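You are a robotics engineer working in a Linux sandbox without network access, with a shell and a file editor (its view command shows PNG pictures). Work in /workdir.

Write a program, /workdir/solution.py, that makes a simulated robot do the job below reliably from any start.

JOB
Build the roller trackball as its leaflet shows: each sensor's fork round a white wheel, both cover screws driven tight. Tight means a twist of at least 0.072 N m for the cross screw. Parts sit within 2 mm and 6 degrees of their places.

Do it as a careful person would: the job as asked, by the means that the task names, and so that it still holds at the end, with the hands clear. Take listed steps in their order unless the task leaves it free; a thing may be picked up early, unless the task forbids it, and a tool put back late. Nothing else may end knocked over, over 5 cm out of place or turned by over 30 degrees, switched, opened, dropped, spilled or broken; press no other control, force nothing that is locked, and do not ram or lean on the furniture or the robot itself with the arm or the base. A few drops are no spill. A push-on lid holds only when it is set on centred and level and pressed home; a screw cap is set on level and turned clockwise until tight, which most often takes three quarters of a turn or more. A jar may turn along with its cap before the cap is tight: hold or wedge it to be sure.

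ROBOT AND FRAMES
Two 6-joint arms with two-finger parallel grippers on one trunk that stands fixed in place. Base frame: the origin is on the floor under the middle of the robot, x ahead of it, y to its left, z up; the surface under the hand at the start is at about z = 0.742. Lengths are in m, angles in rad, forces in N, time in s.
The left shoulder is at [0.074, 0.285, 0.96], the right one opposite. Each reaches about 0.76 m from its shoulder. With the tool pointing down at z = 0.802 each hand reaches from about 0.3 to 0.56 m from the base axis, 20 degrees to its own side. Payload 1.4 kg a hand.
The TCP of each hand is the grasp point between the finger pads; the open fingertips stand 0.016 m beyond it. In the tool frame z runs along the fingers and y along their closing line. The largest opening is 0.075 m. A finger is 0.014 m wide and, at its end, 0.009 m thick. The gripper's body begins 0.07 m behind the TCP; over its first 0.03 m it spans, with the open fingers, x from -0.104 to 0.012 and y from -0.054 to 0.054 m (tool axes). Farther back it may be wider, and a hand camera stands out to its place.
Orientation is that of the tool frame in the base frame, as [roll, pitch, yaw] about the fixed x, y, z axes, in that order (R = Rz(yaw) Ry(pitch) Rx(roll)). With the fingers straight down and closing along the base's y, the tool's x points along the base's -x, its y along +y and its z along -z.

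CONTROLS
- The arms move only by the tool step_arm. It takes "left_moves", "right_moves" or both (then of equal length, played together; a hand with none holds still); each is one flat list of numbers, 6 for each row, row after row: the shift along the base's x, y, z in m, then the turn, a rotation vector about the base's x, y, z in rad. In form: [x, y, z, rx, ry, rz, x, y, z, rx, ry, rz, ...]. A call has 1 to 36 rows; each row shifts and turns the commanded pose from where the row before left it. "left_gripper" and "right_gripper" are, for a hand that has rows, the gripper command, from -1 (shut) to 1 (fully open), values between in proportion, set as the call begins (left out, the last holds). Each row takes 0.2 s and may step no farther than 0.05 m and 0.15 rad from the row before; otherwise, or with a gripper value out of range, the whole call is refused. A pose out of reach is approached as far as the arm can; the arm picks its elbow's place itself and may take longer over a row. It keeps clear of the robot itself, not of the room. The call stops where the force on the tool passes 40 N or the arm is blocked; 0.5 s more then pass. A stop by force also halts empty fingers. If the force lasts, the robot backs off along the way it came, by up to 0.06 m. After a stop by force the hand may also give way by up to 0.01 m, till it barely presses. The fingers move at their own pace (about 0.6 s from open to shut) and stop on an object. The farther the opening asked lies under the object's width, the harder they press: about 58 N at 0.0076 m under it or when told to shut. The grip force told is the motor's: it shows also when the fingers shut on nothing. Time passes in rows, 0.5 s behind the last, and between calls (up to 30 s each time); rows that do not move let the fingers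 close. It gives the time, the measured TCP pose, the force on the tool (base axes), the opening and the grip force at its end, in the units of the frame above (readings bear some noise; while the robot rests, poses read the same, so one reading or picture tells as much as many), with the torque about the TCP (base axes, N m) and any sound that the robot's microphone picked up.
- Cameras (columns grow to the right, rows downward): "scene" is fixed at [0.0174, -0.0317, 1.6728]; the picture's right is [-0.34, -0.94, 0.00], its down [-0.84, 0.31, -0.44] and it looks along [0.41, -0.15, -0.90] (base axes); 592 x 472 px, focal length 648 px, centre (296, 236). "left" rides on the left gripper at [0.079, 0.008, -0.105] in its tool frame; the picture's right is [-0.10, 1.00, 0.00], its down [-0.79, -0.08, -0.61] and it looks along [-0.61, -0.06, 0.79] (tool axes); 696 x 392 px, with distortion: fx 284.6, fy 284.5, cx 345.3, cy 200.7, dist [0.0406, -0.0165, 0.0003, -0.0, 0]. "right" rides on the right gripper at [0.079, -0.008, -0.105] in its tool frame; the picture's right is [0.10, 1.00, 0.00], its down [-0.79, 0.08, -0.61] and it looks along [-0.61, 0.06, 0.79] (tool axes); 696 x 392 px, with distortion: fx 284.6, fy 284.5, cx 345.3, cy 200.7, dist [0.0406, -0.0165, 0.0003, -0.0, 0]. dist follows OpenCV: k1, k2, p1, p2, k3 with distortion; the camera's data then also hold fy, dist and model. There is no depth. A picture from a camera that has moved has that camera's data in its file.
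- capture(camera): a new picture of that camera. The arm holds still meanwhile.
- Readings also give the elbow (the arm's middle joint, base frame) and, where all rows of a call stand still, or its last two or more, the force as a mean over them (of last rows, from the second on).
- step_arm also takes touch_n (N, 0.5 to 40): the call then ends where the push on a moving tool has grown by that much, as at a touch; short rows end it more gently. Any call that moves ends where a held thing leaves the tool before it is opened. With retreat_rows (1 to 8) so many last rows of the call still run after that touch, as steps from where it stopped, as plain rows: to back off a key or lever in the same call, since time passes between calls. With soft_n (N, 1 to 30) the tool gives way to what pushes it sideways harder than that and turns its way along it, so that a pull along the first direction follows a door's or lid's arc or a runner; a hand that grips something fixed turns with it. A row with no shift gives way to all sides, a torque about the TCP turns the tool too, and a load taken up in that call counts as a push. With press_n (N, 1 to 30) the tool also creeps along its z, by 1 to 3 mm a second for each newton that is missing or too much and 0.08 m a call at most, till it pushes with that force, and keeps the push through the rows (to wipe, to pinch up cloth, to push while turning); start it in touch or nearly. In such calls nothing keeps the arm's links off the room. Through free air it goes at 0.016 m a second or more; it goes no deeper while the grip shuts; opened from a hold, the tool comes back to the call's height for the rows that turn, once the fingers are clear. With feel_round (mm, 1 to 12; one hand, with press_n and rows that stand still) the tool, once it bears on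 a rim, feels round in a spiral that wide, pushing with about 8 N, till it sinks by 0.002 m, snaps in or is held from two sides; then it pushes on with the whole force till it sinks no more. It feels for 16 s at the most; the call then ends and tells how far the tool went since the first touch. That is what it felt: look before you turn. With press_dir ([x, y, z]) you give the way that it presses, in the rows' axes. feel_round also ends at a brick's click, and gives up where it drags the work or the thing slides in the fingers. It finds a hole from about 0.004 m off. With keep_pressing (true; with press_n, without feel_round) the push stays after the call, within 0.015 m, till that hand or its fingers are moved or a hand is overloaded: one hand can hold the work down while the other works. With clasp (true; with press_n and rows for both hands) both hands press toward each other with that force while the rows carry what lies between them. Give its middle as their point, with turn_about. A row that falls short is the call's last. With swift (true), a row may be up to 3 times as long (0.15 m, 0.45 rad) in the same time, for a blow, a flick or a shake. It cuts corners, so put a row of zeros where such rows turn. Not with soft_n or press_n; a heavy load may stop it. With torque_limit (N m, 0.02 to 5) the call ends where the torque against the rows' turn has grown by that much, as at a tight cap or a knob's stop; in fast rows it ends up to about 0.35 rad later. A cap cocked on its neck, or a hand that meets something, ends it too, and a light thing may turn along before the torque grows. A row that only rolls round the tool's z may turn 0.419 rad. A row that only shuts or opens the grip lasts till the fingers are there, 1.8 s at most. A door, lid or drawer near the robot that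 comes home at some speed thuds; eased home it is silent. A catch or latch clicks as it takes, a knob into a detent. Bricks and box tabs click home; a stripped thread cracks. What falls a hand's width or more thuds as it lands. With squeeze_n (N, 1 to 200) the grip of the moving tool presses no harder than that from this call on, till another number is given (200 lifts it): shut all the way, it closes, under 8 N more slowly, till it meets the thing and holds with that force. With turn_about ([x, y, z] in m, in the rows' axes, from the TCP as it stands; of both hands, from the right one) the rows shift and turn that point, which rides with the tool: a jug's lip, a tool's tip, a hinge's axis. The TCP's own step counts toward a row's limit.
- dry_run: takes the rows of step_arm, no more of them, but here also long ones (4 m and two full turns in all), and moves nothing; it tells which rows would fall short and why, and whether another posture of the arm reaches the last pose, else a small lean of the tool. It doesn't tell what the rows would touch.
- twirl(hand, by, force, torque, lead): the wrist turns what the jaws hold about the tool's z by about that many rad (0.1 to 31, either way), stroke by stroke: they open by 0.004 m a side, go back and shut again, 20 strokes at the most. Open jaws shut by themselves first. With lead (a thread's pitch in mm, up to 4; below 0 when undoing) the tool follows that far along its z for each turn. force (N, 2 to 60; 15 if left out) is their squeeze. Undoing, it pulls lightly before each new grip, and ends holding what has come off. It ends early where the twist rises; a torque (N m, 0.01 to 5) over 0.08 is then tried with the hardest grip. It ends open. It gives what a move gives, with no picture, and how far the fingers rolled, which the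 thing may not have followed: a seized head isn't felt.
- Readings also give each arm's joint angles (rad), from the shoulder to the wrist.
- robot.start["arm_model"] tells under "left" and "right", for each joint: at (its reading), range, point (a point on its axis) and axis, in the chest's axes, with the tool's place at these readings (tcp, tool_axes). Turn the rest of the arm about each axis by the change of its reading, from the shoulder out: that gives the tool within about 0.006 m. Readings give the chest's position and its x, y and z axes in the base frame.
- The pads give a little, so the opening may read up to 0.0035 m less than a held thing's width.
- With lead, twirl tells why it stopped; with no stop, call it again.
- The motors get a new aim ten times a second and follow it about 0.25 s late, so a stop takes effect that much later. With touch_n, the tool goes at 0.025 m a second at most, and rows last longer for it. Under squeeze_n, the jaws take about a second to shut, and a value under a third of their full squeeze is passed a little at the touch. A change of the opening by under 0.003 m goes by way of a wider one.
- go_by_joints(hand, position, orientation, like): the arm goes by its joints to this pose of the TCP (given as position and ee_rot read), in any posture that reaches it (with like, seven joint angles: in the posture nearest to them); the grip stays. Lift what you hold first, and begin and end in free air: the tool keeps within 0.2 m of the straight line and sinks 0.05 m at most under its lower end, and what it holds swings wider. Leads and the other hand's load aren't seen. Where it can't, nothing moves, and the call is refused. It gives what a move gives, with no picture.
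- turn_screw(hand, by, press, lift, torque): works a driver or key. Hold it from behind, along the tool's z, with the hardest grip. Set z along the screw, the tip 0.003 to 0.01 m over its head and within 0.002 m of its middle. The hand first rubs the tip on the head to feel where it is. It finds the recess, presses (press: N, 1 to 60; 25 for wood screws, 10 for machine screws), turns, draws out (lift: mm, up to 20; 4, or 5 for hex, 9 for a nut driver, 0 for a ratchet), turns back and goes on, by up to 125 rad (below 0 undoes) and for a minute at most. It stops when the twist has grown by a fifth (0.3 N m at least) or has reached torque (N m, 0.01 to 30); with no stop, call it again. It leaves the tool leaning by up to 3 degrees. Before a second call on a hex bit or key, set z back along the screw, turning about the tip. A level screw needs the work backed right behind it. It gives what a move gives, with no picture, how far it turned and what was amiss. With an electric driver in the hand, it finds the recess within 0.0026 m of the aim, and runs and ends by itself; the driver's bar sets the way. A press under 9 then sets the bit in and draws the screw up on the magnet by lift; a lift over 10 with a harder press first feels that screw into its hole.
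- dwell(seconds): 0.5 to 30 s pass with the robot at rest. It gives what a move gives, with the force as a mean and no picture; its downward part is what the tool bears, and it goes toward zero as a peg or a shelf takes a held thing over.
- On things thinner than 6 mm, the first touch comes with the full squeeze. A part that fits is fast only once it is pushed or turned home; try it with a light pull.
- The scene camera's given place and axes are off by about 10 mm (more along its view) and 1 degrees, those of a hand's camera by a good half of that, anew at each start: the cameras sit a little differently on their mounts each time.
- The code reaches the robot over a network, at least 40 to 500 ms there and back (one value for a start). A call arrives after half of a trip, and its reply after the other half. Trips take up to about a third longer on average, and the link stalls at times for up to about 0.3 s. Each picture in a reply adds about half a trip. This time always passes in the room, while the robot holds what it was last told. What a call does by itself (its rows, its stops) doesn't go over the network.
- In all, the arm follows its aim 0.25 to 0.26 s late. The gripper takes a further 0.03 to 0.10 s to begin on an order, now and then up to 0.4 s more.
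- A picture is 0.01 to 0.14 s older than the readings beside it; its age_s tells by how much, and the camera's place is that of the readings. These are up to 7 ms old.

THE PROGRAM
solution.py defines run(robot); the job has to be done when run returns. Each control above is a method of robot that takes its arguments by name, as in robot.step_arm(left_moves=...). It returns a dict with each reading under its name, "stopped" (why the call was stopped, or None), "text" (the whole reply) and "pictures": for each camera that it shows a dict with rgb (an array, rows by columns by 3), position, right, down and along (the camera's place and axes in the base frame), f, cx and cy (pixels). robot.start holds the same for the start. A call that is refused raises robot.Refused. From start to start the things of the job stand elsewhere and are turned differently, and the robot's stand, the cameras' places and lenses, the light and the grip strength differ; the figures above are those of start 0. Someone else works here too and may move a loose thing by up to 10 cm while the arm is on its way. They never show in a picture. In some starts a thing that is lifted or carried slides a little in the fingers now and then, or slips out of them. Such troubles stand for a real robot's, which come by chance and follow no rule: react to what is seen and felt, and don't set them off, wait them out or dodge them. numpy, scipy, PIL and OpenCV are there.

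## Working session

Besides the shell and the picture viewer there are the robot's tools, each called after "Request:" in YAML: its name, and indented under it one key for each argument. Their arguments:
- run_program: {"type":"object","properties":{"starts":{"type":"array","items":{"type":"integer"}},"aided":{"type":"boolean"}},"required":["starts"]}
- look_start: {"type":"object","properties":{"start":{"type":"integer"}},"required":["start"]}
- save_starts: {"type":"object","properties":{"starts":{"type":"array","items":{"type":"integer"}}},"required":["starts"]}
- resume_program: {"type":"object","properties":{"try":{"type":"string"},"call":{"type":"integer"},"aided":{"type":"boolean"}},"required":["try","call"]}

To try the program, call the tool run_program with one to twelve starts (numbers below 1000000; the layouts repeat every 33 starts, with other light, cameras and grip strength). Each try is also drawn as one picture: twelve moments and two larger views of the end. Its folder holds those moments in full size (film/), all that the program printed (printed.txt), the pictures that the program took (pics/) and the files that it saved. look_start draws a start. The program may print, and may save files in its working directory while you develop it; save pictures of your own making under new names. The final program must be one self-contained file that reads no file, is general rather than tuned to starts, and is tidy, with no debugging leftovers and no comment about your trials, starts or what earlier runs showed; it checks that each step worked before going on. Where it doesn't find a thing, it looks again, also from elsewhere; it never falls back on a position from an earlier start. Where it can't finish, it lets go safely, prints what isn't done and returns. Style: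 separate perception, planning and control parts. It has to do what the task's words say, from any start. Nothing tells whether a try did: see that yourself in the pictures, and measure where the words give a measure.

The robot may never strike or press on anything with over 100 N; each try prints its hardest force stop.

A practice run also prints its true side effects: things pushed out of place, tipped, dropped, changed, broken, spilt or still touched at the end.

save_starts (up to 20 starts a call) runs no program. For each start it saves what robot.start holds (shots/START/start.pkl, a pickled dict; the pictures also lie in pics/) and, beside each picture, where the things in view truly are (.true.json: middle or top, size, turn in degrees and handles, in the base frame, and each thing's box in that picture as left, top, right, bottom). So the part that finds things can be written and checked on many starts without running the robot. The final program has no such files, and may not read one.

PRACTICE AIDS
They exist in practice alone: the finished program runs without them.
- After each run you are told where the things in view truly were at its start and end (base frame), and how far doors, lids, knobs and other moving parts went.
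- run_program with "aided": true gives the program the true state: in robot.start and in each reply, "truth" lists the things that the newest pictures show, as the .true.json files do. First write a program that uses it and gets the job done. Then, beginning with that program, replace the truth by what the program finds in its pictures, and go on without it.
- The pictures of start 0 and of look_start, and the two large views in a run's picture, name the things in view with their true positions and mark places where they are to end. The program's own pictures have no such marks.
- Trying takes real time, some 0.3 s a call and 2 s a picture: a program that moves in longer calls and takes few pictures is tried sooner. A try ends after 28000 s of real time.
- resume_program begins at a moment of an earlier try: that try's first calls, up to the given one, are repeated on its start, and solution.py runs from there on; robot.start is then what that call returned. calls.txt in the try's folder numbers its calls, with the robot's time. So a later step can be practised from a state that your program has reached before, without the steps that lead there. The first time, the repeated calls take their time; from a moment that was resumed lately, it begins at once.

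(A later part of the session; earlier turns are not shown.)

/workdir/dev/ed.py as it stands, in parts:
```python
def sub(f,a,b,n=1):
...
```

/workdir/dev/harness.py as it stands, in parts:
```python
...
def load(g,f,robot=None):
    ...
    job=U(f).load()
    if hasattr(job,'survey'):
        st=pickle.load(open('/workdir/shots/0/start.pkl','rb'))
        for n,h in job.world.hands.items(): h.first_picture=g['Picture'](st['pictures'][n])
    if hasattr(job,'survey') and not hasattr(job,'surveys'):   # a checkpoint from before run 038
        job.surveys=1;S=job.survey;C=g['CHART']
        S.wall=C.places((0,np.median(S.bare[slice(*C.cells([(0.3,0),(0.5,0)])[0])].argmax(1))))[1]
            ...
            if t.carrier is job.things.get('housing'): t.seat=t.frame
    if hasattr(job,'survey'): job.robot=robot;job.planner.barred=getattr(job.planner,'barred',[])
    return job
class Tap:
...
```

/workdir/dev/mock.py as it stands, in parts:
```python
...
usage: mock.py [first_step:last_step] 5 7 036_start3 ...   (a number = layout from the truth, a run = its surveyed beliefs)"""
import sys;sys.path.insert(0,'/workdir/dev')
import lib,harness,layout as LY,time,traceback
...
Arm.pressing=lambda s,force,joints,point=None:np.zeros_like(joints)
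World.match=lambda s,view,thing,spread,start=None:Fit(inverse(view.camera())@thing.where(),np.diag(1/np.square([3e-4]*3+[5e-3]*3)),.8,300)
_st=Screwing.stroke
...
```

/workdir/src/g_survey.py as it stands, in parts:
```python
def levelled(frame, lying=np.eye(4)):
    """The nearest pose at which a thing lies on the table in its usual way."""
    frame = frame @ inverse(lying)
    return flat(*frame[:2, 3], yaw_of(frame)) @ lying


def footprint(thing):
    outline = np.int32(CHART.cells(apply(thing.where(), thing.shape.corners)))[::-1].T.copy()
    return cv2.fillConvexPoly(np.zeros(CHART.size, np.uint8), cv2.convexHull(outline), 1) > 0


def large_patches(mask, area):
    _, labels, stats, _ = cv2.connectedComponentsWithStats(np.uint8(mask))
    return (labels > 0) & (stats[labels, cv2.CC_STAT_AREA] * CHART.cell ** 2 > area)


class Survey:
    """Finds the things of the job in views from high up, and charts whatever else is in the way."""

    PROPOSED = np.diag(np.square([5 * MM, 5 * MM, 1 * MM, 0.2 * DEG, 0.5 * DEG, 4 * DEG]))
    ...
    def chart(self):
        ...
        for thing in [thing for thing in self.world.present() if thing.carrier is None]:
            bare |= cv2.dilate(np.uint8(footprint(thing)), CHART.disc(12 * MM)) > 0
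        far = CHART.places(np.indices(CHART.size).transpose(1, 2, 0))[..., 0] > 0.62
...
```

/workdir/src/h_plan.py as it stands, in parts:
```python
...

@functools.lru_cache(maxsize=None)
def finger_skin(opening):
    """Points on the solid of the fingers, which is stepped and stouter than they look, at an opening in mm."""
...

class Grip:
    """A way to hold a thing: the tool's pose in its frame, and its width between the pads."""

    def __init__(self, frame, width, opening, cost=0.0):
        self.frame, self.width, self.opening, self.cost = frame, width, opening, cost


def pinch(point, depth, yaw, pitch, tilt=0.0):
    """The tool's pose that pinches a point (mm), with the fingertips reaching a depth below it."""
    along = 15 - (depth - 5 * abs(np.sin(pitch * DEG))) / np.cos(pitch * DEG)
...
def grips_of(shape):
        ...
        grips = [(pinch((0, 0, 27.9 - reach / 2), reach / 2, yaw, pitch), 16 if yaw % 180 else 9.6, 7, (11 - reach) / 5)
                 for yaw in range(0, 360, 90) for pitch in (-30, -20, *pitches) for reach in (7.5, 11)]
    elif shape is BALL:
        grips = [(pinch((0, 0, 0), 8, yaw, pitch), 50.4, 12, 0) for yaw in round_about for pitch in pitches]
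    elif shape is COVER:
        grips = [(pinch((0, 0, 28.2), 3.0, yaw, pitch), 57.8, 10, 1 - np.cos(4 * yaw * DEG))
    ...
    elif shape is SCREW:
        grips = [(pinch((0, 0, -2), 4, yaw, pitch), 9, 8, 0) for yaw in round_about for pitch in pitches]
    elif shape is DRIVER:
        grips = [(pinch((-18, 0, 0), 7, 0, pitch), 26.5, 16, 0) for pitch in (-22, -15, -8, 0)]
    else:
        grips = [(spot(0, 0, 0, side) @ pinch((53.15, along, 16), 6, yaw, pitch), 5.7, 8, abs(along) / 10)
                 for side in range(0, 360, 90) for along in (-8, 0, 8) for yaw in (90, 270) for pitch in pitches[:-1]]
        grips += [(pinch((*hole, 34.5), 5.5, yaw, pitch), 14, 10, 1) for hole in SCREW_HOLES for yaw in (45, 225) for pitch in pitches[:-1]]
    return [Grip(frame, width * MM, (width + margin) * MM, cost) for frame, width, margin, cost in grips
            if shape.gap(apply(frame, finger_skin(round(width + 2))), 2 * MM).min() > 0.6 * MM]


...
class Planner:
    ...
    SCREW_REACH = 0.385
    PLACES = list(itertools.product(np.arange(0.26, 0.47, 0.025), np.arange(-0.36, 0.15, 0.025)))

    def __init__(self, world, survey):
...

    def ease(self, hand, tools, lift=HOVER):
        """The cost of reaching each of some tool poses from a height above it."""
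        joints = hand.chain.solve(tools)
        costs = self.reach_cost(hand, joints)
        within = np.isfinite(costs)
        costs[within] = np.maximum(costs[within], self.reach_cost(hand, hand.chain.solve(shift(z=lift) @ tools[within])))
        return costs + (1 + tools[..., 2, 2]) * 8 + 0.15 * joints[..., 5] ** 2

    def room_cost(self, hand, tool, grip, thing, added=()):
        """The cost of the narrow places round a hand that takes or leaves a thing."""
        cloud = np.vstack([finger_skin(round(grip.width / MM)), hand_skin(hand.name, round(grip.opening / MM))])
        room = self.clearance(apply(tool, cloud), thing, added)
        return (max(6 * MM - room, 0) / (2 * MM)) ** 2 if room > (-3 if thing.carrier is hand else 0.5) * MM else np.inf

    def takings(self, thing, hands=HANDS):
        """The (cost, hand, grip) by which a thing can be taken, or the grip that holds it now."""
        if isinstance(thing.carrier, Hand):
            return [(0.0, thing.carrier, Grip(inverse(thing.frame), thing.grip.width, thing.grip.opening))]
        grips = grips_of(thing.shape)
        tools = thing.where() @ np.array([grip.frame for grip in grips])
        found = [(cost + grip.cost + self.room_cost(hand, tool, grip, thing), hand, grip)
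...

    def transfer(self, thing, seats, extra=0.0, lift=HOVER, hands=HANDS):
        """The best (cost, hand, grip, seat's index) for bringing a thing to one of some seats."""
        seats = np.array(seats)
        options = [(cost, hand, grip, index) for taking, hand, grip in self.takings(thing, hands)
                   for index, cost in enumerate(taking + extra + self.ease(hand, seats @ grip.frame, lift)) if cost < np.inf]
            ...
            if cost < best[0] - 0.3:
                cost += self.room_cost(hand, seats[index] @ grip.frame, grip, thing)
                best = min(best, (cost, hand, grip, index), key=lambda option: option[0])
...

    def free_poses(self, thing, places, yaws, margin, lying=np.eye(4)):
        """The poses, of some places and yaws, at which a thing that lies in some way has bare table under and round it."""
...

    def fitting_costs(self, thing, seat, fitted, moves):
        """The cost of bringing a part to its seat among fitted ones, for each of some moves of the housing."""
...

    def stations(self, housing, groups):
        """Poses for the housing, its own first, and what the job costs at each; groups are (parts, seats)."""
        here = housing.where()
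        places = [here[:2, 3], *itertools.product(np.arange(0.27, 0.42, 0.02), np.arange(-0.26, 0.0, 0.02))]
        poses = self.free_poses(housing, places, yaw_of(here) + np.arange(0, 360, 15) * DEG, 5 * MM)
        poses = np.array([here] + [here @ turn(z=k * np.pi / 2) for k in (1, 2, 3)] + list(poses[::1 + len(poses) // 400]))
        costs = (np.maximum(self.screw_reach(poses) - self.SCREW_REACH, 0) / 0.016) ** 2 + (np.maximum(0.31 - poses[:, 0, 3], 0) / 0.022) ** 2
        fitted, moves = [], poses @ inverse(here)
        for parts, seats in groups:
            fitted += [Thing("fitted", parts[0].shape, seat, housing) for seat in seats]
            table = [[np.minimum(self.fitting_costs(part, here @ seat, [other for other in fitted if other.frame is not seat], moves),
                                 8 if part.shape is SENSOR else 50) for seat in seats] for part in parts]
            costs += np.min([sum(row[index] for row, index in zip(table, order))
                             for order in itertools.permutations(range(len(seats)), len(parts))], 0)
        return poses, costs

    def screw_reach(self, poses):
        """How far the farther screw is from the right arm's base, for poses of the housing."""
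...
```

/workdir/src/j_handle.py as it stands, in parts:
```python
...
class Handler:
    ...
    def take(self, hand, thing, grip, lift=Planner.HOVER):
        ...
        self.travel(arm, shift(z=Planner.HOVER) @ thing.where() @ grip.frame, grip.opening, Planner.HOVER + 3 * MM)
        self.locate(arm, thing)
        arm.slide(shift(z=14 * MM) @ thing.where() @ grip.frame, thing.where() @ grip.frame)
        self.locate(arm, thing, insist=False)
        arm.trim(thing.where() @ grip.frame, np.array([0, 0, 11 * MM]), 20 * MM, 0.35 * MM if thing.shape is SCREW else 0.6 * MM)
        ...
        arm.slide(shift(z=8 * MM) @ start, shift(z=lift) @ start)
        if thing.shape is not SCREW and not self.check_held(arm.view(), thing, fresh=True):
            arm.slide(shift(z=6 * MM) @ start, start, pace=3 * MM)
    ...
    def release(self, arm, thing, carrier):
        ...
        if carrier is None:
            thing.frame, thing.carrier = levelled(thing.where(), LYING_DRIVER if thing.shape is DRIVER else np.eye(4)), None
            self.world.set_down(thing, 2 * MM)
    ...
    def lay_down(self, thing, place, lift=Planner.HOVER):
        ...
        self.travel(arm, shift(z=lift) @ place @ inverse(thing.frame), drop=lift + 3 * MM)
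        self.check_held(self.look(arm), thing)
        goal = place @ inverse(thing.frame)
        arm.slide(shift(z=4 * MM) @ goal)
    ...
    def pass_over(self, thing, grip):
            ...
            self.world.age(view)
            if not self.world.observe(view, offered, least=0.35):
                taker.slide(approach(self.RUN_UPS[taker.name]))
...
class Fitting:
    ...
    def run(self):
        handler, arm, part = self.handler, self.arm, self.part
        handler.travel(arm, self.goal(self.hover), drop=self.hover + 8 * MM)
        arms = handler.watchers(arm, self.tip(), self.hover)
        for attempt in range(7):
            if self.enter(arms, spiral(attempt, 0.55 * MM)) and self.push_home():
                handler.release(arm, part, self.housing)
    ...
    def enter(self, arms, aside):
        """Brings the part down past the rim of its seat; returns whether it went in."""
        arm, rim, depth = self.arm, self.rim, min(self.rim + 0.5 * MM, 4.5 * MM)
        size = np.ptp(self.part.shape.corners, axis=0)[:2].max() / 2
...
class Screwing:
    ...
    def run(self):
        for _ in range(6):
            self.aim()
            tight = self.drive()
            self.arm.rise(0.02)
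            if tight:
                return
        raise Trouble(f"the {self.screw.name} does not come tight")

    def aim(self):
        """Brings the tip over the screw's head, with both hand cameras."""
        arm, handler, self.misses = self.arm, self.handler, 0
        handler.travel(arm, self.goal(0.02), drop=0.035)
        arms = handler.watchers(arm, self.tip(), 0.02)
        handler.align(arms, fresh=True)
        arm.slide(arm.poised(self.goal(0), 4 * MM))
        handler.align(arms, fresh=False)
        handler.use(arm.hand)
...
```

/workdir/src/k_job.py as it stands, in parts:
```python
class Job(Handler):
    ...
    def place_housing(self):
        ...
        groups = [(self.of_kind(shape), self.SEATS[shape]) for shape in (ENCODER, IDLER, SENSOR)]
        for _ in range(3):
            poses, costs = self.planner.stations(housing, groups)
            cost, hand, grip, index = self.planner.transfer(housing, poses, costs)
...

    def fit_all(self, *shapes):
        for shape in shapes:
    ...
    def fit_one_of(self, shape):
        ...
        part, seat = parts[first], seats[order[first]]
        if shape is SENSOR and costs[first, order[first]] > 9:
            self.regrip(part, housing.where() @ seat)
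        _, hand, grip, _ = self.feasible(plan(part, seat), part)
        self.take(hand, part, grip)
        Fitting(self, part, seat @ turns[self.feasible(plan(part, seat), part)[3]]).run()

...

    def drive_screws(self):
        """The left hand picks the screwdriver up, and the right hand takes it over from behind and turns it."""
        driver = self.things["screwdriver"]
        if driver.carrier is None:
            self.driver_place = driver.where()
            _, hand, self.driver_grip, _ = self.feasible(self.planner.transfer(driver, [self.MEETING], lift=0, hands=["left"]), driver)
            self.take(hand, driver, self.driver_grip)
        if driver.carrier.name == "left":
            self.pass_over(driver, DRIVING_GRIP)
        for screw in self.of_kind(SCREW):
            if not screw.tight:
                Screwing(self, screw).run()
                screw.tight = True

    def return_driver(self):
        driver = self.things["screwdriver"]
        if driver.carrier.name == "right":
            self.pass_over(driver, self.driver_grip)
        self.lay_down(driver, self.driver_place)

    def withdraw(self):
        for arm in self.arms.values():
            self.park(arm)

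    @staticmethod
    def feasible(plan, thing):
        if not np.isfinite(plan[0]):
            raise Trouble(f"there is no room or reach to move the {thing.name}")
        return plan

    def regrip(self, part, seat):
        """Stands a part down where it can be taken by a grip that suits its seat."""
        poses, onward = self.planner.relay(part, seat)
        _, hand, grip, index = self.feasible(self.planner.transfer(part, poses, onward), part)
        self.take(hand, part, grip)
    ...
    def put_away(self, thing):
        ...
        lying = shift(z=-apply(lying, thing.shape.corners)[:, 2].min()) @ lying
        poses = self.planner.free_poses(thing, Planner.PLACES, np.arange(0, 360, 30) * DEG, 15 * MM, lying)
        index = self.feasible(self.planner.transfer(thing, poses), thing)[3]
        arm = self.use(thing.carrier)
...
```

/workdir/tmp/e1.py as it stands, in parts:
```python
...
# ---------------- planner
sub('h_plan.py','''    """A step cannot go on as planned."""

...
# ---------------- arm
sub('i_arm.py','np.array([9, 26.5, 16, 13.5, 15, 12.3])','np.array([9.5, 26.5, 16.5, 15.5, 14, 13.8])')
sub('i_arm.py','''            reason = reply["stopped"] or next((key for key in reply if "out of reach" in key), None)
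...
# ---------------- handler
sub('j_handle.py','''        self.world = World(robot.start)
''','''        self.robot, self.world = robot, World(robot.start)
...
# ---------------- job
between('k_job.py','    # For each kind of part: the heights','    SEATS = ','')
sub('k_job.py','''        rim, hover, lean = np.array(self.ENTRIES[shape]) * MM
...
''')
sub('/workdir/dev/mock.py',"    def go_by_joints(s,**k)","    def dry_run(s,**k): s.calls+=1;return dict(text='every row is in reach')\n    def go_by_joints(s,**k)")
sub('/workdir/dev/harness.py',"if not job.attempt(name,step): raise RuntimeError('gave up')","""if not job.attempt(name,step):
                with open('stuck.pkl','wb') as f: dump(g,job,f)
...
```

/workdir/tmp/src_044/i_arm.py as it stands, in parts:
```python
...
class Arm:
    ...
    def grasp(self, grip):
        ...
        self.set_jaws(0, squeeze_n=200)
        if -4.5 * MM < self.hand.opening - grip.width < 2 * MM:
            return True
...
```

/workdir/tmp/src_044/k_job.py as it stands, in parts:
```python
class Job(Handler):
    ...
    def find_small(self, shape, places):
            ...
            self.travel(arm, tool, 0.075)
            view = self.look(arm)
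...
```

View /workdir/tmp/v.png

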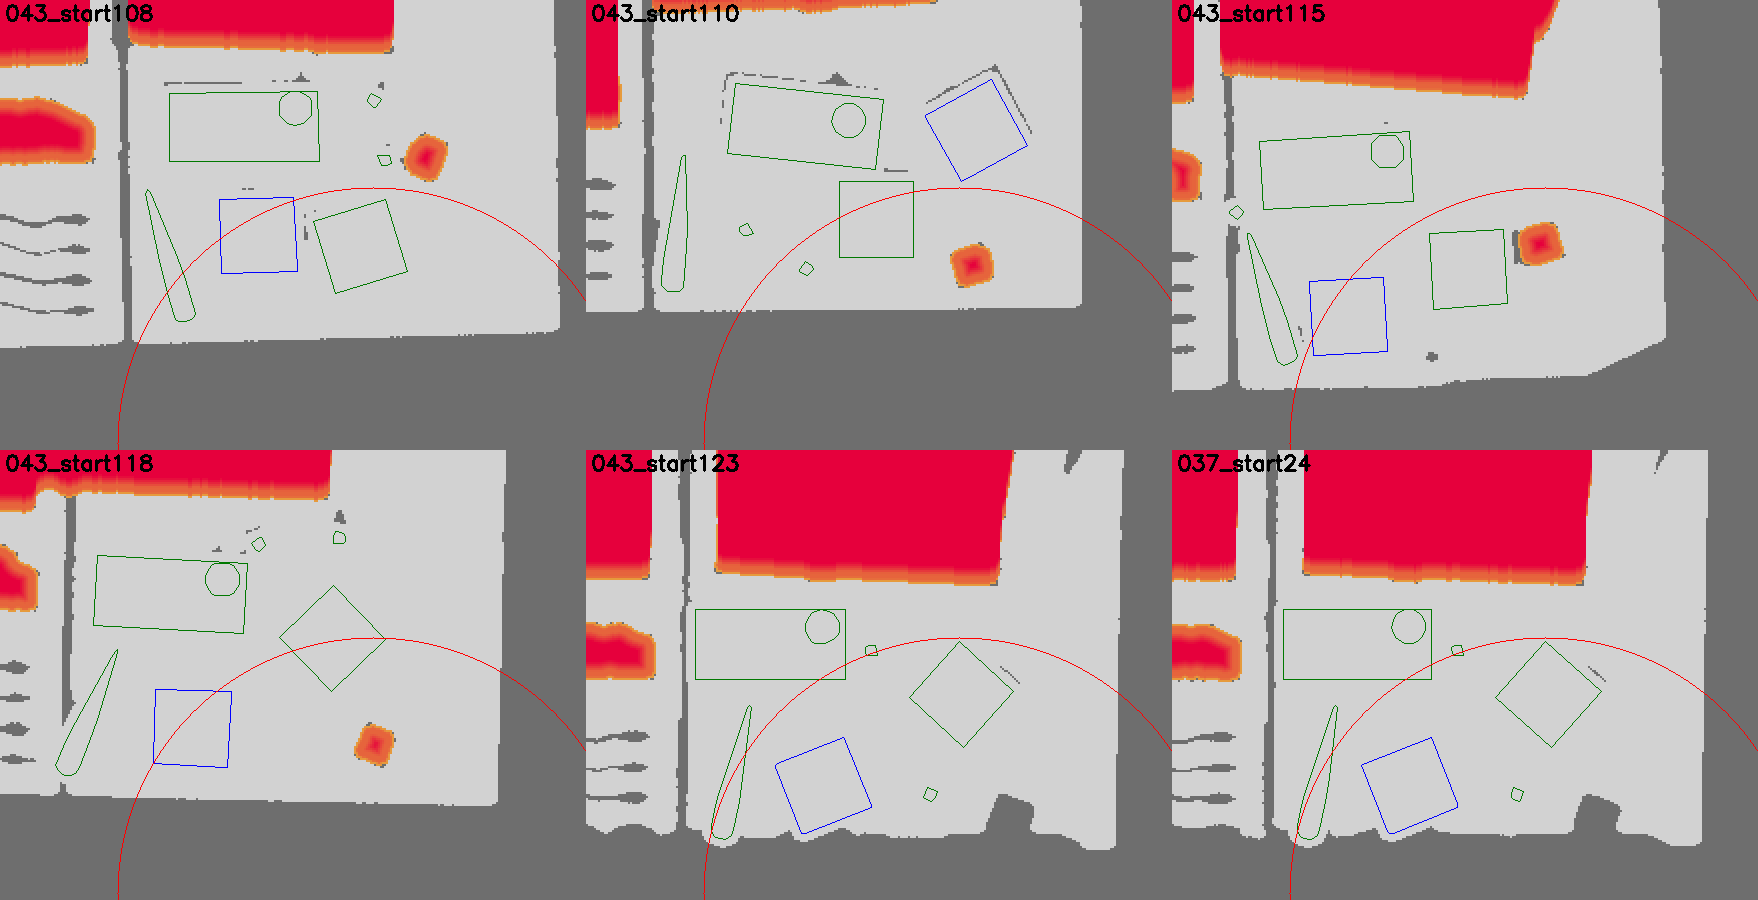

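```bash
cd /workdir && cp -r src tmp/src_045 && cat > tmp/e6.py <<'E'
import sys;sys.path.insert(0,'/workdir/dev')
from ed import *
# ---- survey helpers
between('g_survey.py','def levelled(','def large_patches','''def levelled(frame, lying=np.eye(4)):
    """The nearest pose at which a thing lies on the table in a given way."""
    frame = frame @ inverse(lying)
    return flat(*frame[:2, 3], yaw_of(frame)) @ lying


def resting_of(thing):
    """Of the ways in which a thing can lie, the one nearest to how it is turned."""
    lyings = [lying for lying, _ in RESTINGS.get(thing.shape, [(LYING_DRIVER if thing.shape is DRIVER else np.eye(4), 0)])]
    return max(lyings, key=lambda lying: lying[2, :3] @ thing.where()[2, :3]) if thing.shape is SENSOR else lyings[0]


def footprint(thing, margin):
    """The chart's cells under a thing, and within a margin round it."""
    outline = np.int32(CHART.cells(apply(thing.where(), thing.shape.corners)))[::-1].T.copy()
    return cv2.dilate(cv2.fillConvexPoly(np.zeros(CHART.size, np.uint8), cv2.convexHull(outline), 1), CHART.disc(margin)) > 0


''')
sub('g_survey.py','bare |= cv2.dilate(np.uint8(footprint(thing)), CHART.disc(12 * MM)) > 0','bare |= footprint(thing, 12 * MM)')
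# ---- grips
sub('h_plan.py','''    """A way to hold a thing: the tool's pose in its frame, and its width between the pads."""

    def __init__(self, frame, width, opening, cost=0.0):
        self.frame, self.width, self.opening, self.cost = frame, width, opening, cost
''','''    """A way to hold a thing: the tool's pose in its frame, and its width between the pads.

    A grip with play takes the thing askew, so that it may be that much wider and may turn in the jaws; it only serves to shift it.
    """

    def __init__(self, frame, width, opening, cost=0.0, play=0.0):
        self.frame, self.width, self.opening, self.cost, self.play = frame, width, opening, cost, play
''')
sub('h_plan.py','''                 for yaw in range(0, 360, 90) for pitch in (-30, -20, *pitches) for reach in (7.5, 11)]
''','''                 for yaw in range(0, 360, 90) for pitch in (-30, -20, *pitches) for reach in (7.5, 11)]
        grips += [(pinch((0, 0, 23.5), 4.4, yaw, pitch), 9.6, 16, 6, 9)
                  for yaw in np.arange(0, 360, 22.5) if yaw % 90 for pitch in range(-20, 50, 15)]
''')
sub('h_plan.py','''    return [Grip(frame, width * MM, (width + margin) * MM, cost) for frame, width, margin, cost in grips
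            if shape.gap(apply(frame, finger_skin(round(width + 2))), 2 * MM).min() > 0.6 * MM]
''','''    grips = [Grip(frame, width * MM, (width + margin) * MM, cost, sum(play) * MM) for frame, width, margin, cost, *play in grips]
    return [grip for grip in grips
            if shape.gap(apply(grip.frame, finger_skin(round((grip.width + grip.play) / MM + 2))), 2 * MM).min() > 0.6 * MM]
''')
sub('h_plan.py','''    def takings(self, thing, hands=HANDS):
        """The (cost, hand, grip) by which a thing can be taken, or the grip that holds it now."""
        if isinstance(thing.carrier, Hand):
            return [(0.0, thing.carrier, Grip(inverse(thing.frame), thing.grip.width, thing.grip.opening))]
        grips = grips_of(thing.shape)
''','''    def takings(self, thing, hands=HANDS, exact=True):
        """The (cost, hand, grip) by which a thing can be taken, or the grip that holds it now."""
        if isinstance(thing.carrier, Hand):
            grip = Grip(inverse(thing.frame), thing.grip.width, thing.grip.opening)
            return [] if exact and thing.grip.play else [(0.0, thing.carrier, grip)]
        grips = [grip for grip in grips_of(thing.shape) if not (exact and grip.play)]
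''')
sub('h_plan.py','def transfer(self, thing, seats, extra=0.0, lift=HOVER, hands=HANDS):','def transfer(self, thing, seats, extra=0.0, lift=HOVER, hands=HANDS, exact=True):')
sub('h_plan.py','for taking, hand, grip in self.takings(thing, hands)','for taking, hand, grip in self.takings(thing, hands, exact)')
between('h_plan.py','    def free_poses(','    def fitting_costs','''    def neighbours(self, thing):
        return [other for other in self.world.present() if other.carrier is None and other is not thing]

    def overlaps(self, thing, poses, others, lying=np.eye(4)):
        """For level poses of a thing that lies in some way: whether it would leave bare table or take the room of other things."""
        taken = ~self.survey.bare | (self.survey.heights > 0) if others is None else footprint(others, self.BERTHS.get(others.shape, 0))
        corners, margin = apply(lying, thing.shape.corners), self.BERTHS.get(thing.shape, 0) + 5 * MM
        low, high = corners.min(0) - margin, corners.max(0) + margin
        base = np.array([(x, y, 0) for x in np.linspace(low[0], high[0], 17) for y in np.linspace(low[1], high[1], 17)])
        return taken[CHART.cells(apply(poses, base))].any(1)

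    def free_poses(self, thing, others, lying=np.eye(4), places=PLACES, yaws=np.arange(0, 360, 30) * DEG):
        """The poses, of some places and yaws, at which a thing would lie on bare table and clear of some others."""
        poses = np.array([flat(*place, yaw) for place in places for yaw in yaws])
        for other in [None, *others]:
            poses = poses[~self.overlaps(thing, poses, other, lying)]
        return poses @ lying

    def relay(self, thing, seat, reserved=()):
        """Where to stand a part down so that it can be taken anew by a grip that suits its seat, and the cost of going on from there."""
        poses = self.free_poses(thing, [*self.neighbours(thing), *reserved])
        onward = np.full(len(poses), np.inf)
        for hand, grip in itertools.product(self.world.hands.values(), grips_of(thing.shape)):
            cost = grip.cost + self.ease(hand, (seat @ grip.frame)[None])[0]
            if cost < 6 and len(poses) and not grip.play:
                cost += self.room_cost(hand, seat @ grip.frame, grip, thing) if not reserved else 0
                onward = np.minimum(onward, cost + self.ease(hand, poses @ grip.frame))
        if not np.isfinite(onward).any():
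            raise Trouble(f"no place to regrip the {thing.name}")
        return poses, onward + np.linalg.norm(poses[:, :2, 3] - thing.where()[:2, 3], axis=1) * 2

''')
between('h_plan.py','    def stations(','        fitted, moves','''    def stations(self, housing, groups):
        """Poses for the housing, its own first; what the job costs at each; and what stands in the way there.

        Groups are (parts, seats).
        """
        here, others = housing.where(), self.neighbours(housing)
        places = [here[:2, 3], *itertools.product(np.arange(0.27, 0.42, 0.02), np.arange(-0.3, 0.0, 0.02))]
        poses = np.array([here @ turn(z=k * np.pi / 2) for k in range(4)] + list(self.free_poses(
            housing, [other for other in others if other.shape not in (SENSOR, COVER)], np.eye(4), places, yaw_of(here) + np.arange(0, 360, 15) * DEG)))
        crowded = np.array([self.overlaps(housing, poses, other) for other in others])
        crowded[[other.shape is not DRIVER for other in others], :4] = False
        costs = (np.maximum(self.screw_reach(poses) - self.SCREW_REACH, 0) / 0.016) ** 2 \\
            + (np.maximum(0.31 - poses[:, 0, 3], 0) / 0.022) ** 2 + [8 if other.shape is SENSOR else 12 for other in others] @ crowded
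        kept = np.r_[0, 1 + np.argsort(costs[1:])[:500]]
        poses, costs = poses[kept], costs[kept]
        obstacles = [[other for other, flag in zip(others, flags) if flag and other.shape is not DRIVER] for flags in crowded.T[kept]]
''')
sub('h_plan.py','''                             for order in itertools.permutations(range(len(seats)), len(parts))], 0)
        return poses, costs
''','''                             for order in itertools.permutations(range(len(seats)), len(parts))], 0)
        return poses, costs, obstacles
''')
sub('h_plan.py','''    PLACES = list(itertools.product(np.arange(0.26, 0.47, 0.025), np.arange(-0.36, 0.15, 0.025)))
''','''    PLACES = list(itertools.product(np.arange(0.26, 0.47, 0.025), np.arange(-0.385, 0.15, 0.025)))
    # The room that the fingers need round a thing on the table.
    BERTHS = {DRIVER: 24 * MM, SENSOR: 15 * MM, ENCODER: 10 * MM, IDLER: 10 * MM, SCREW: 10 * MM, BALL: 15 * MM}
''')
# ---- control
sub('i_arm.py','if -4.5 * MM < self.hand.opening - grip.width < 2 * MM:','if -4.5 * MM < self.hand.opening - grip.width < 2 * MM + grip.play:')
sub('j_handle.py','if thing.shape is not SCREW and not self.check_held(arm.view(), thing, fresh=True):','if thing.shape is not SCREW and not grip.play and not self.check_held(arm.view(), thing, fresh=True):')
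sub('j_handle.py','levelled(thing.where(), LYING_DRIVER if thing.shape is DRIVER else np.eye(4)), None','levelled(thing.where(), resting_of(thing)), None')
sub('j_handle.py','''        self.check_held(self.look(arm), thing)
        goal''','''        view = self.look(arm)
        if not thing.grip.play:
            self.check_held(view, thing)
        goal''')
sub('j_handle.py','''        self.locate(arm, thing)

    def watchers''','''        if thing.grip.play:
            self.examine(thing, apply(thing.where(), thing.shape.corners).mean(0))
        if thing.lost:
            raise Missing(thing)
        self.locate(arm, thing, insist=not thing.grip.play)

    def watchers''')
sub('j_handle.py','if not self.world.observe(view, offered, least=0.35):','if not self.world.observe(view, offered, least=0.35) and distance is not None:')
between('k_job.py','        for _ in range(3):\n            poses, costs','    def fit_all','''        for _ in range(6):
            poses, costs, obstacles = self.planner.stations(housing, groups)
            best = costs.argmin()
            if obstacles[best] and costs[best] + 5 < costs[0] and housing.carrier is None:
                part = obstacles[best][0]
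                self.regrip(part, poses[best] @ self.SEATS[part.shape][0], [Thing("station", HOUSING, poses[best])])
                continue
            cost, hand, grip, index = self.planner.transfer(housing, poses, costs + [np.inf if things else 0 for things in obstacles])
            if cost + 5 > costs[0] and housing.carrier is None:
                return
            self.take(self.feasible((cost, hand), housing)[1], housing, grip, self.HOUSING_LIFT)
            self.lay_down(housing, poses[index], self.HOUSING_LIFT)
            if costs[index] < costs[best] + 5:
                return

''')
between('k_job.py','    def regrip(','        self.take(hand, part, grip)\n        self.lay_down','''    def regrip(self, part, seat, reserved=()):
        """Stands a part down where it can be taken by a grip that suits its seat."""
        poses, onward = self.planner.relay(part, seat, reserved)
        _, hand, grip, index = self.feasible(self.planner.transfer(part, poses, onward, exact=False), part)
''')
sub('k_job.py','''        poses = self.planner.free_poses(thing, Planner.PLACES, np.arange(0, 360, 30) * DEG, 15 * MM, lying)
        index = self.feasible(self.planner.transfer(thing, poses), thing)[3]''','''        poses = self.planner.free_poses(thing, self.planner.neighbours(thing), lying)
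        index = self.feasible(self.planner.transfer(thing, poses, exact=False), thing)[3]''')
sub('/workdir/dev/mock.py','World.match=lambda s,view,thing,spread,start=None:','g["likeness"]=lambda view,tints,shape,frame,reach=0:(1.0,frame)\nView.tints=None\ndef _rec(s,views,thing,place,hints):\n    thing.lost=False;s.world.set_down(thing);return False\nSurvey.recognise=_rec;Survey.find_holes=lambda *a:0\nWorld.match=lambda s,view,thing,spread,start=None,reach=3:')
sub('/workdir/dev/harness.py',"    if hasattr(job,'survey'): job.robot=robot;","    if hasattr(job,'survey'):\n        for t in [*job.things.values()]:\n            if t.grip is not None and not hasattr(t.grip,'play'): t.grip.play=0\n        if getattr(job,'driver_grip',None) is not None: job.driver_grip.play=0\n    if hasattr(job,'survey'): job.robot=robot;")
E
python tmp/e6.py && (timeout 550 python dev/mock.py 043_start110 043_start108 043_start123 > tmp/m1.out 2>&1 & timeout 550 python dev/mock.py 16 24 11 043_start118 > tmp/m2.out 2>&1; wait; cat tmp/m1.out tmp/m2.out)
```

```text
043_start110 | (0.37,-0.16,14) calls 270 rows 2598 stand -14 cpu 107 | r:cov r:hou l:enc r:enc r:idl r:sen r:sen r:bal r:cov r:scr r:scr l:scr
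043_start108 | (0.35,-0.12,32) calls 258 rows 2525 stand 8 cpu 76 | r:hou r:enc r:enc r:idl r:sen r:sen r:bal r:cov r:scr r:scr l:scr
043_start123 | (0.31,-0.14,37) calls 258 rows 2433 stand -2 cpu 82 | l:hou l:enc r:enc l:idl r:sen r:sen r:bal r:cov r:scr r:scr l:scr
16 | (0.33,-0.04,-13) calls 269 rows 2430 stand 2 cpu 99 | r:hou l:enc l:enc r:idl l:sen r:sen r:sen r:bal r:cov r:scr r:scr l:scr
24 | (0.31,-0.14,37) calls 255 rows 2390 stand -5 cpu 89 | l:hou l:enc r:enc l:idl r:sen r:sen r:bal r:cov r:scr r:scr l:scr
11 | (0.52,-0.33,103) calls 177 rows 1846 stand 38 cpu 70 | r:hou r:enc r:enc r:idl SOLO r:sen SOLO r:sen r:bal SOLO r:cov r:scr r:scr l:scr | drive the screws tight: no clear way for the right hand | GAVE UP
043_start118 | (0.35,-0.12,28) calls 258 rows 2446 stand 18 cpu 63 | l:hou l:enc l:enc r:idl r:sen r:sen r:bal r:cov r:scr r:scr l:scr
```

```bash
cd /workdir && cat > tmp/e7.py <<'E'
import sys;sys.path.insert(0,'/workdir/dev')
from ed import *
between('h_plan.py','    """A way to hold a thing','def pinch','''    """A way to hold a thing: the tool's pose in its frame, and its width between the pads.

    A grip with play only serves to shift a thing, which may be that much wider and may turn in the jaws.
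    One that falls short has to let go of a part that much above its seat.
    """

    def __init__(self, frame, width, opening, cost=0.0, play=0.0, short=0.0):
        self.frame, self.width, self.opening, self.cost, self.play, self.short = frame, width, opening, cost, play, short


''')
sub('h_plan.py','''@functools.lru_cache(maxsize=None)
def grips_of''','''def scoop(lying, height, yaw, pitch):
    """The tool's pose on a thing that has fallen over, at a height (mm) on its axis; a pitch leans the hand toward its top."""
    place = apply(lying, height * MM * UP)
    tool = flat(*place[:2], np.arctan2(-lying[1, 2], -lying[0, 2]) + yaw * DEG, 0) @ turn(y=np.pi - pitch * DEG) @ spot(-2.5, 0, -13.5)
    return inverse(lying) @ shift(z=1.2 * MM - apply(tool, finger_skin(10))[:, 2].min()) @ tool


@functools.lru_cache(maxsize=None)
def grips_of''')
sub('h_plan.py','''for pitch in range(-20, 50, 15)]
''','''for pitch in range(-20, 50, 15)]
        grips += [(scoop(lying, 26, yaw, pitch), 9.6 if abs(lying[2, 0]) > 0.5 else 16, 10, 0, 2)
                  for lying, _ in RESTINGS[shape][1:] for yaw in (0, 180) for pitch in (0, 20, 40)]
''')
sub('h_plan.py','''9, 8, 0) for yaw in round_about for pitch in pitches]
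''','''9, 8, 0) for yaw in round_about for pitch in pitches]
        grips += [(scoop(RESTINGS[shape][0][0], -2, yaw, pitch), 9, 8, 0, yaw > 0 or pitch < 40, 7.5) for yaw in (0, 180) for pitch in (0, 20, 40)]
''')
sub('h_plan.py','''        grips = [(pinch((-18, 0, 0), 7, 0, pitch), 26.5, 16, 0) for pitch in (-22, -15, -8, 0)]
''','''        grips = [(pinch((-18, 0, 0), 7, 0, pitch), 26.5, 16, 0) for pitch in (-22, -15, -8, 0)]
        grips += [(pinch((-18, 0, 0), 7, yaw, pitch), 26.5, 16, 3, 1) for yaw in (0, 180) for pitch in (0, 15, 30)]
''')
sub('h_plan.py','cost, sum(play) * MM) for frame, width, margin, cost, *play in grips]','cost, *np.multiply(more, MM)) for frame, width, margin, cost, *more in grips]')
sub('h_plan.py','grip = Grip(inverse(thing.frame), thing.grip.width, thing.grip.opening)','grip = Grip(inverse(thing.frame), thing.grip.width, thing.grip.opening, short=thing.grip.short)')
sub('h_plan.py','cost += self.room_cost(hand, seats[index] @ grip.frame, grip, thing)','cost += self.room_cost(hand, seats[index] @ grip.frame, grip, thing, rise=grip.short * exact)')
sub('h_plan.py','''    def room_cost(self, hand, tool, grip, thing, added=()):''','''    def room_cost(self, hand, tool, grip, thing, added=(), rise=0.0):''')
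sub('h_plan.py','room = self.clearance(apply(tool, cloud), thing, added)','room = self.clearance(apply(tool, cloud) + rise * UP, thing, added)')
between('h_plan.py','    def relay(','    def fitting_costs','''    def landings(self, thing, others, lying, takers):
        """Free poses for a thing that lies in some way, and the least cost of going on from each by one of some (cost, hand, grip)."""
        poses = self.free_poses(thing, others, lying)
        onward = [cost + self.ease(hand, poses @ grip.frame) for cost, hand, grip in takers
                  if len(poses) and apply(lying @ grip.frame, hand_skin(hand.name, 20))[:, 2].min() > 0]
        return poses, np.min([np.full(len(poses), np.inf), *onward], 0) + np.linalg.norm(poses[:, :2, 3] - thing.where()[:2, 3], axis=1) * 2

    def relay(self, thing, seats, reserved=()):
        """Where to set a part down so that it can be taken anew by a grip that suits one of some seats, and the cost from there on."""
        others, usual, present = [*self.neighbours(thing), *reserved], RESTINGS[thing.shape][0][0], resting_of(thing)
        pairs, takers = list(itertools.product(self.world.hands.values(), grips_of(thing.shape))), []
        for hand, grip in pairs:
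            costs = grip.cost + self.ease(hand, seats @ grip.frame)
            for index in np.argsort(costs)[:6] if not grip.play else ():
                if costs[index] < 8:
                    room = 0 if reserved else self.room_cost(hand, seats[index] @ grip.frame, grip, thing, rise=grip.short)
                    takers.append((costs[index] + room, hand, grip))
        poses, onward = self.landings(thing, others, usual, sorted(takers, key=lambda taker: taker[0])[:150 if thing.shape is SCREW else 40])
        if present is not usual:
            # The hand cannot quite stand up what has fallen over: it sets it down leaning, or first turns it where it can.
            leans = [resting(thing.shape, turn(x * DEG, y * DEG)) for x, y in ((12, 0), (-12, 0), (0, 12), (0, -12))]
            turned, further = self.landings(thing, others, present, [(25, hand, grip) for hand, grip in pairs if grip.frame[2, 2] < -0.6])
            poses = np.concatenate([poses @ inverse(usual) @ lean for lean in leans] + [turned])
            onward = np.r_[np.tile(onward, len(leans)), further]
        if not np.isfinite(onward).any():
            raise Trouble(f"no place to regrip the {thing.name}")
        return poses[np.isfinite(onward)], onward[np.isfinite(onward)]

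''')
sub('j_handle.py','arm, rim, depth = self.arm, self.rim, min(self.rim + 0.5 * MM, 4.5 * MM)','arm, rim, depth = self.arm, self.rim, min(self.rim - self.part.grip.short + 0.5 * MM, 4.5 * MM)')
sub('j_handle.py','and self.push_home():','and (part.grip.short or self.push_home()):')
sub('j_handle.py','drop=self.hover + 8 * MM)','drop=self.hover + 8 * MM - part.grip.short)')
between('k_job.py','        if shape is SENSOR and costs[first','        _, hand, grip, _ = self.feasible(plan(part, seat), part)','''        for limit in (9 if shape is SENSOR else 50, 50) if shape is not BALL and not isinstance(part.carrier, Thing) else ():
            if plan(part, seat)[0] > limit:
                self.regrip(part, housing.where() @ seat @ turns)
''')
sub('k_job.py','self.regrip(part, poses[best] @ self.SEATS[part.shape][0],','self.regrip(part, poses[best] @ self.SEATS[part.shape],')
sub('k_job.py','''    def regrip(self, part, seat, reserved=()):
        """Stands a part down where it can be taken by a grip that suits its seat."""
        poses, onward = self.planner.relay(part, seat, reserved)''','''    def regrip(self, part, seats, reserved=()):
        """Sets a part down where it can be taken by a grip that suits one of some seats."""
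        poses, onward = self.planner.relay(part, seats, reserved)''')
between('k_job.py','    def drive_screws','    def withdraw','''    def drive_screws(self):
        """The left hand picks the screwdriver up, and the right hand takes it over from behind and turns it."""
        driver = self.things["screwdriver"]
        if self.driver_place is None:
            self.driver_place = driver.where()

        def plan():
            return self.planner.transfer(driver, [self.MEETING], lift=0, hands=["left"])

        if driver.carrier is None or driver.grip.play:
            if not np.isfinite(plan()[0]):
                self.return_driver()
            _, hand, self.driver_grip, _ = self.feasible(plan(), driver)
            self.take(hand, driver, self.driver_grip)
        if driver.carrier.name == "left":
            self.pass_over(driver, DRIVING_GRIP)
        for screw in self.of_kind(SCREW):
            if not screw.tight:
                Screwing(self, screw).run()
                screw.tight = True

    def return_driver(self):
        driver = self.things["screwdriver"]
        if driver.carrier is None:
            astray = gap_between(driver.where(), self.driver_place)
            if np.linalg.norm(astray[:3]) < 0.015 and np.linalg.norm(astray[3:]) < 10 * DEG:
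                return
            _, hand, grip, _ = self.feasible(self.planner.transfer(driver, [self.driver_place], exact=False), driver)
            self.take(hand, driver, grip)
        elif np.allclose(driver.grip.frame, DRIVING_GRIP.frame):
            self.pass_over(driver, self.driver_grip)
        self.lay_down(driver, self.driver_place)

''')
sub('j_handle.py','''        if thing.grip.play:
            self.examine''','''        if thing.grip.play and thing.shape in RESTINGS:
            self.examine''')
sub('/workdir/dev/harness.py',"not hasattr(t.grip,'play'): t.grip.play=0","not hasattr(t.grip,'short'): t.grip.play=t.grip.short=0")
sub('/workdir/dev/harness.py',"job.driver_grip.play=0","job.driver_grip.play=job.driver_grip.short=0")
E
python tmp/e7.py && cat > tmp/t81.py <<'E'
# mock: parts that have fallen over
import sys;sys.path.insert(0,'/workdir/dev')
from mock import *
import mock
kind=sys.argv[1];rng=np.random.default_rng(int(sys.argv[2]))
print([ (round(g.width/MM),round(g.play/MM),round(np.degrees(np.arccos(-g.frame[2,2])))) for g in grips_of(SENSOR if kind=='sensor' else SCREW) if g.cost==0 and (g.play or g.short)])
for trial in range(int(sys.argv[3])):
    run=rng.choice(['043_start105','043_start116','043_start120','043_start121','043_start128'])
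    R=Robot(None);job=harness.load(g,open(glob.glob(f'/workdir/runs/{run}/ck_{dict(sensor=4,screw=7,roller=2,driver=8)[kind]}_*.pkl')[0],'rb'),R);R.bind(job)
    part=job.things[dict(sensor='sensor 1',screw='screw 1',roller='encoder roller 1',driver='screwdriver')[kind]];k=rng.integers(1,5) if kind=='sensor' else 0
    if kind=='driver': job.driver_place=part.where()
    lying=RESTINGS[part.shape][k][0] if kind!='driver' else LYING_DRIVER
    H=job.things['housing'].where();P=job.planner.free_poses(part,job.planner.neighbours(part),lying,[H[:2,3]+rng.normal(0,.09,2) for _ in range(200)],[rng.uniform(0,6.28)])
    part.carrier=None;part.frame=P[0];job.world.set_down(part)
    notes=[];g['print']=lambda *x:notes.append(' '.join(x)[:70]);ot=job.take;seq=[];t0=time.time()
    job.take=lambda h,t,gr,*x:(seq.append(f'{h.name[0]}:{t.name[:3]}{t.name[-1]}@{np.degrees(np.arccos(-(t.where()@gr.frame)[2,2])):.0f}') if t.carrier is not h else 0,ot(h,t,gr,*x))[1]
    try: ok=job.attempt(*job.steps()[dict(sensor=4,screw=7,roller=2,driver=8)[kind]])
    except Exception: ok=traceback.format_exc()[-600:]
    print(run[4:],k,P[0][:2,3].round(2),round(np.degrees(np.arctan2(P[0][1,2],P[0][0,2]) if kind in('sensor','screw') else yaw_of(P[0]))),ok,f'cpu {time.time()-t0:.0f}',*seq,*dict.fromkeys(notes),flush=True)
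E
(timeout 500 python tmp/t81.py sensor 1 7 > tmp/m1.out 2>&1 & timeout 500 python tmp/t81.py screw 1 7 > tmp/m2.out 2>&1; wait; cat tmp/m1.out tmp/m2.out)
```

```text
[(16, 2, 90), (16, 2, 70), (16, 2, 50), (16, 2, 90), (16, 2, 110), (16, 2, 130), (16, 2, 90), (16, 2, 70), (16, 2, 50), (16, 2, 90), (16, 2, 110), (16, 2, 130), (10, 2, 50), (10, 2, 90), (10, 2, 110), (10, 2, 130), (10, 2, 50), (10, 2, 90), (10, 2, 110), (10, 2, 130)]
start120 3 [0.25 0.03] -165 False cpu 27 r:sen2@10 fit the sensors: there is no room or reach to move the sensor 1
start105 2 [ 0.53 -0.18] 175 False cpu 50 fit the sensors: there is no room or reach to move the sensor 1
start121 2 [ 0.28 -0.08] 102 True cpu 10 r:sen2@10 l:sen1@40 l:sen1@10
start105 1 [ 0.46 -0.23] 47 False cpu 53 r:sen1@0 fit the sensors: there is no room or reach to move the sensor 1
start128 3 [ 0.27 -0.18] 127 False cpu 89 r:sen2@0 r:sen1@20 r:sen1@0 r:sen1@0 r:sen1@0 r:sen1@0 r:sen1@0 r:sen1@0 r:sen1@0 r:sen1@0 r:sen1@0 r:sen1@0 r:sen1@0 r:sen1@0 r:sen1@0 r:sen1@0 r:sen1@0 r:sen1@0 r:sen1@0 r:sen1@0 r:sen1@0 fit the sensors: there is no room or reach to move the sensor 1
start120 2 [ 0.2  -0.08] 120 False cpu 29 r:sen2@10 fit the sensors: there is no room or reach to move the sensor 1
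start121 2 [ 0.5  -0.14] 155 True cpu 13 r:sen2@10 l:sen1@40 l:sen1@10
[(9, 1, 83), (9, 1, 63), (9, 0, 43), (9, 1, 83), (9, 1, 103), (9, 1, 123)]
start120 0 [0.19 0.04] -165 False cpu 74 r:scr2@0 put the screws in: no place to regrip the screw 1
start120 0 [ 0.21 -0.07] 39 False cpu 71 r:scr2@0 put the screws in: no place to regrip the screw 1
start121 0 [ 0.25 -0.13] -150 True cpu 16 r:scr2@0 l:scr1@20 r:scr1@40
start121 0 [ 0.38 -0.22] 82 True cpu 18 r:scr2@0 r:scr1@0 r:scr1@40
start128 0 [ 0.39 -0.11] -20 False cpu 74 r:scr2@0 put the screws in: no place to regrip the screw 1
start116 0 [ 0.48 -0.13] -41 True cpu 17 r:scr2@0 r:scr1@0 l:scr1@40
start121 0 [ 0.38 -0.21] 121 True cpu 18 r:scr2@0 r:scr1@0 r:scr1@40
```

```bash
cd /workdir && cat > tmp/e8.py <<'E'
import sys;sys.path.insert(0,'/workdir/dev')
from ed import *
between('h_plan.py','    def ease(','    def room_cost','''    def ease(self, hand, tools, lift=HOVER):
        """The cost of reaching each of some tool poses from a height above it."""
        costs = 8 * (1 + tools[:, 2, 2])
        costs[(tools[:, 2, :3] @ hand_solid(hand.name, 10).points.T).min(1) + tools[:, 2, 3] < TABLE - 2 * MM] = np.inf
        within = np.flatnonzero(np.isfinite(costs))
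        joints = hand.chain.solve(tools[within])
        reach = self.reach_cost(hand, joints)
        near = np.isfinite(reach)
        reach[near] = np.maximum(reach[near], self.reach_cost(hand, hand.chain.solve(shift(z=lift) @ tools[within[near]])))
        costs[within] += reach + 0.15 * joints[:, 5] ** 2
        return costs

''')
sub('h_plan.py','''        onward = [cost + self.ease(hand, poses @ grip.frame) for cost, hand, grip in takers
                  if len(poses) and apply(lying @ grip.frame, hand_skin(hand.name, 20))[:, 2].min() > 0]
''','''        onward = [cost + self.ease(hand, poses @ grip.frame) for cost, hand, grip in takers]
''')
sub('h_plan.py',"hand_solid(hand.name, 10).points.T","hand_hull(hand.name).T")
sub('h_plan.py','''class Grip:''','''@functools.lru_cache(maxsize=None)
def hand_hull(name):
    """The outermost points of a hand whose jaws are nearly shut."""
    return hand_skin(name, 10)[ConvexHull(hand_skin(name, 10)).vertices]


class Grip:''')
E
python tmp/e8.py; sed -i 's/^print(\[ (round.*$//' tmp/t81.py; (timeout 500 python tmp/t81.py sensor 1 7 > tmp/m1.out 2>&1 & timeout 500 python tmp/t81.py sensor 2 7 > tmp/m2.out 2>&1; wait; cat tmp/m1.out tmp/m2.out | cut -c1-250)
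```

```text
start120 3 [0.25 0.03] -165 False cpu 33 r:sen2@10 fit the sensors: there is no room or reach to move the sensor 1
start105 2 [ 0.53 -0.18] 175 False cpu 114 r:sen1@0 r:sen1@0 r:sen1@0 r:sen1@0 r:sen1@0 r:sen1@0 r:sen1@0 r:sen1@0 r:sen1@0 r:sen1@0 r:sen1@0 r:sen1@0 r:sen1@0 r:sen1@0 r:sen1@0 r:sen1@0 r:sen1@0 r:sen1@0 r:sen1@0 r:sen1@0 fit the sensors: there is n
start121 2 [ 0.28 -0.08] 102 True cpu 11 r:sen2@10 l:sen1@40 l:sen1@10
start105 1 [ 0.46 -0.23] 47 False cpu 118 r:sen1@0 r:sen1@0 r:sen1@0 r:sen1@0 r:sen1@0 r:sen1@0 r:sen1@0 r:sen1@0 r:sen1@0 r:sen1@0 r:sen1@0 r:sen1@0 r:sen1@0 r:sen1@0 r:sen1@0 r:sen1@0 r:sen1@0 r:sen1@0 r:sen1@0 r:sen1@0 fit the sensors: there is no
start128 3 [ 0.27 -0.18] 127 False cpu 95 r:sen2@0 r:sen1@20 r:sen1@0 r:sen1@0 r:sen1@0 r:sen1@0 r:sen1@0 r:sen1@0 r:sen1@0 r:sen1@0 r:sen1@0 r:sen1@0 r:sen1@0 r:sen1@0 r:sen1@0 r:sen1@0 r:sen1@0 r:sen1@0 r:sen1@0 r:sen1@0 r:sen1@0 fit the sensors: t
start120 2 [ 0.2  -0.08] 120 False cpu 35 r:sen2@10 fit the sensors: there is no room or reach to move the sensor 1
start121 2 [ 0.5  -0.14] 155 True cpu 10 r:sen2@10 l:sen1@40 l:sen1@10
start128 2 [ 0.45 -0.05] 178 False cpu 115 r:sen2@0 r:sen1@0 r:sen1@0 r:sen1@0 r:sen1@0 r:sen1@0 r:sen1@0 r:sen1@0 r:sen1@0 r:sen1@0 r:sen1@0 r:sen1@0 r:sen1@0 r:sen1@0 r:sen1@0 r:sen1@0 r:sen1@0 r:sen1@0 r:sen1@0 r:sen1@0 r:sen1@0 fit the sensors: t
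start128 1 [ 0.3  -0.13] -107 True cpu 12 r:sen2@0 r:sen1@40 r:sen1@10
start116 4 [ 0.48 -0.04] -142 False cpu 30 r:sen2@0 fit the sensors: there is no room or reach to move the sensor 1
start116 3 [ 0.47 -0.18] 108 True cpu 13 r:sen2@0 r:sen1@40 r:sen1@10
start105 2 [ 0.43 -0.2 ] 136 True cpu 15 l:sen1@40 r:sen1@10 r:sen2@20 r:sen2@10
start105 3 [ 0.58 -0.32] -48 True cpu 18 r:sen1@20 l:sen1@40 r:sen1@0 r:sen2@20 r:sen2@10
start121 1 [ 0.44 -0.3 ] -14 True cpu 23 r:sen2@10 r:sen1@20 r:sen1@0 r:sen1@40 r:sen1@10 fit the sensors: there is no room or reach to move the sensor 1
```

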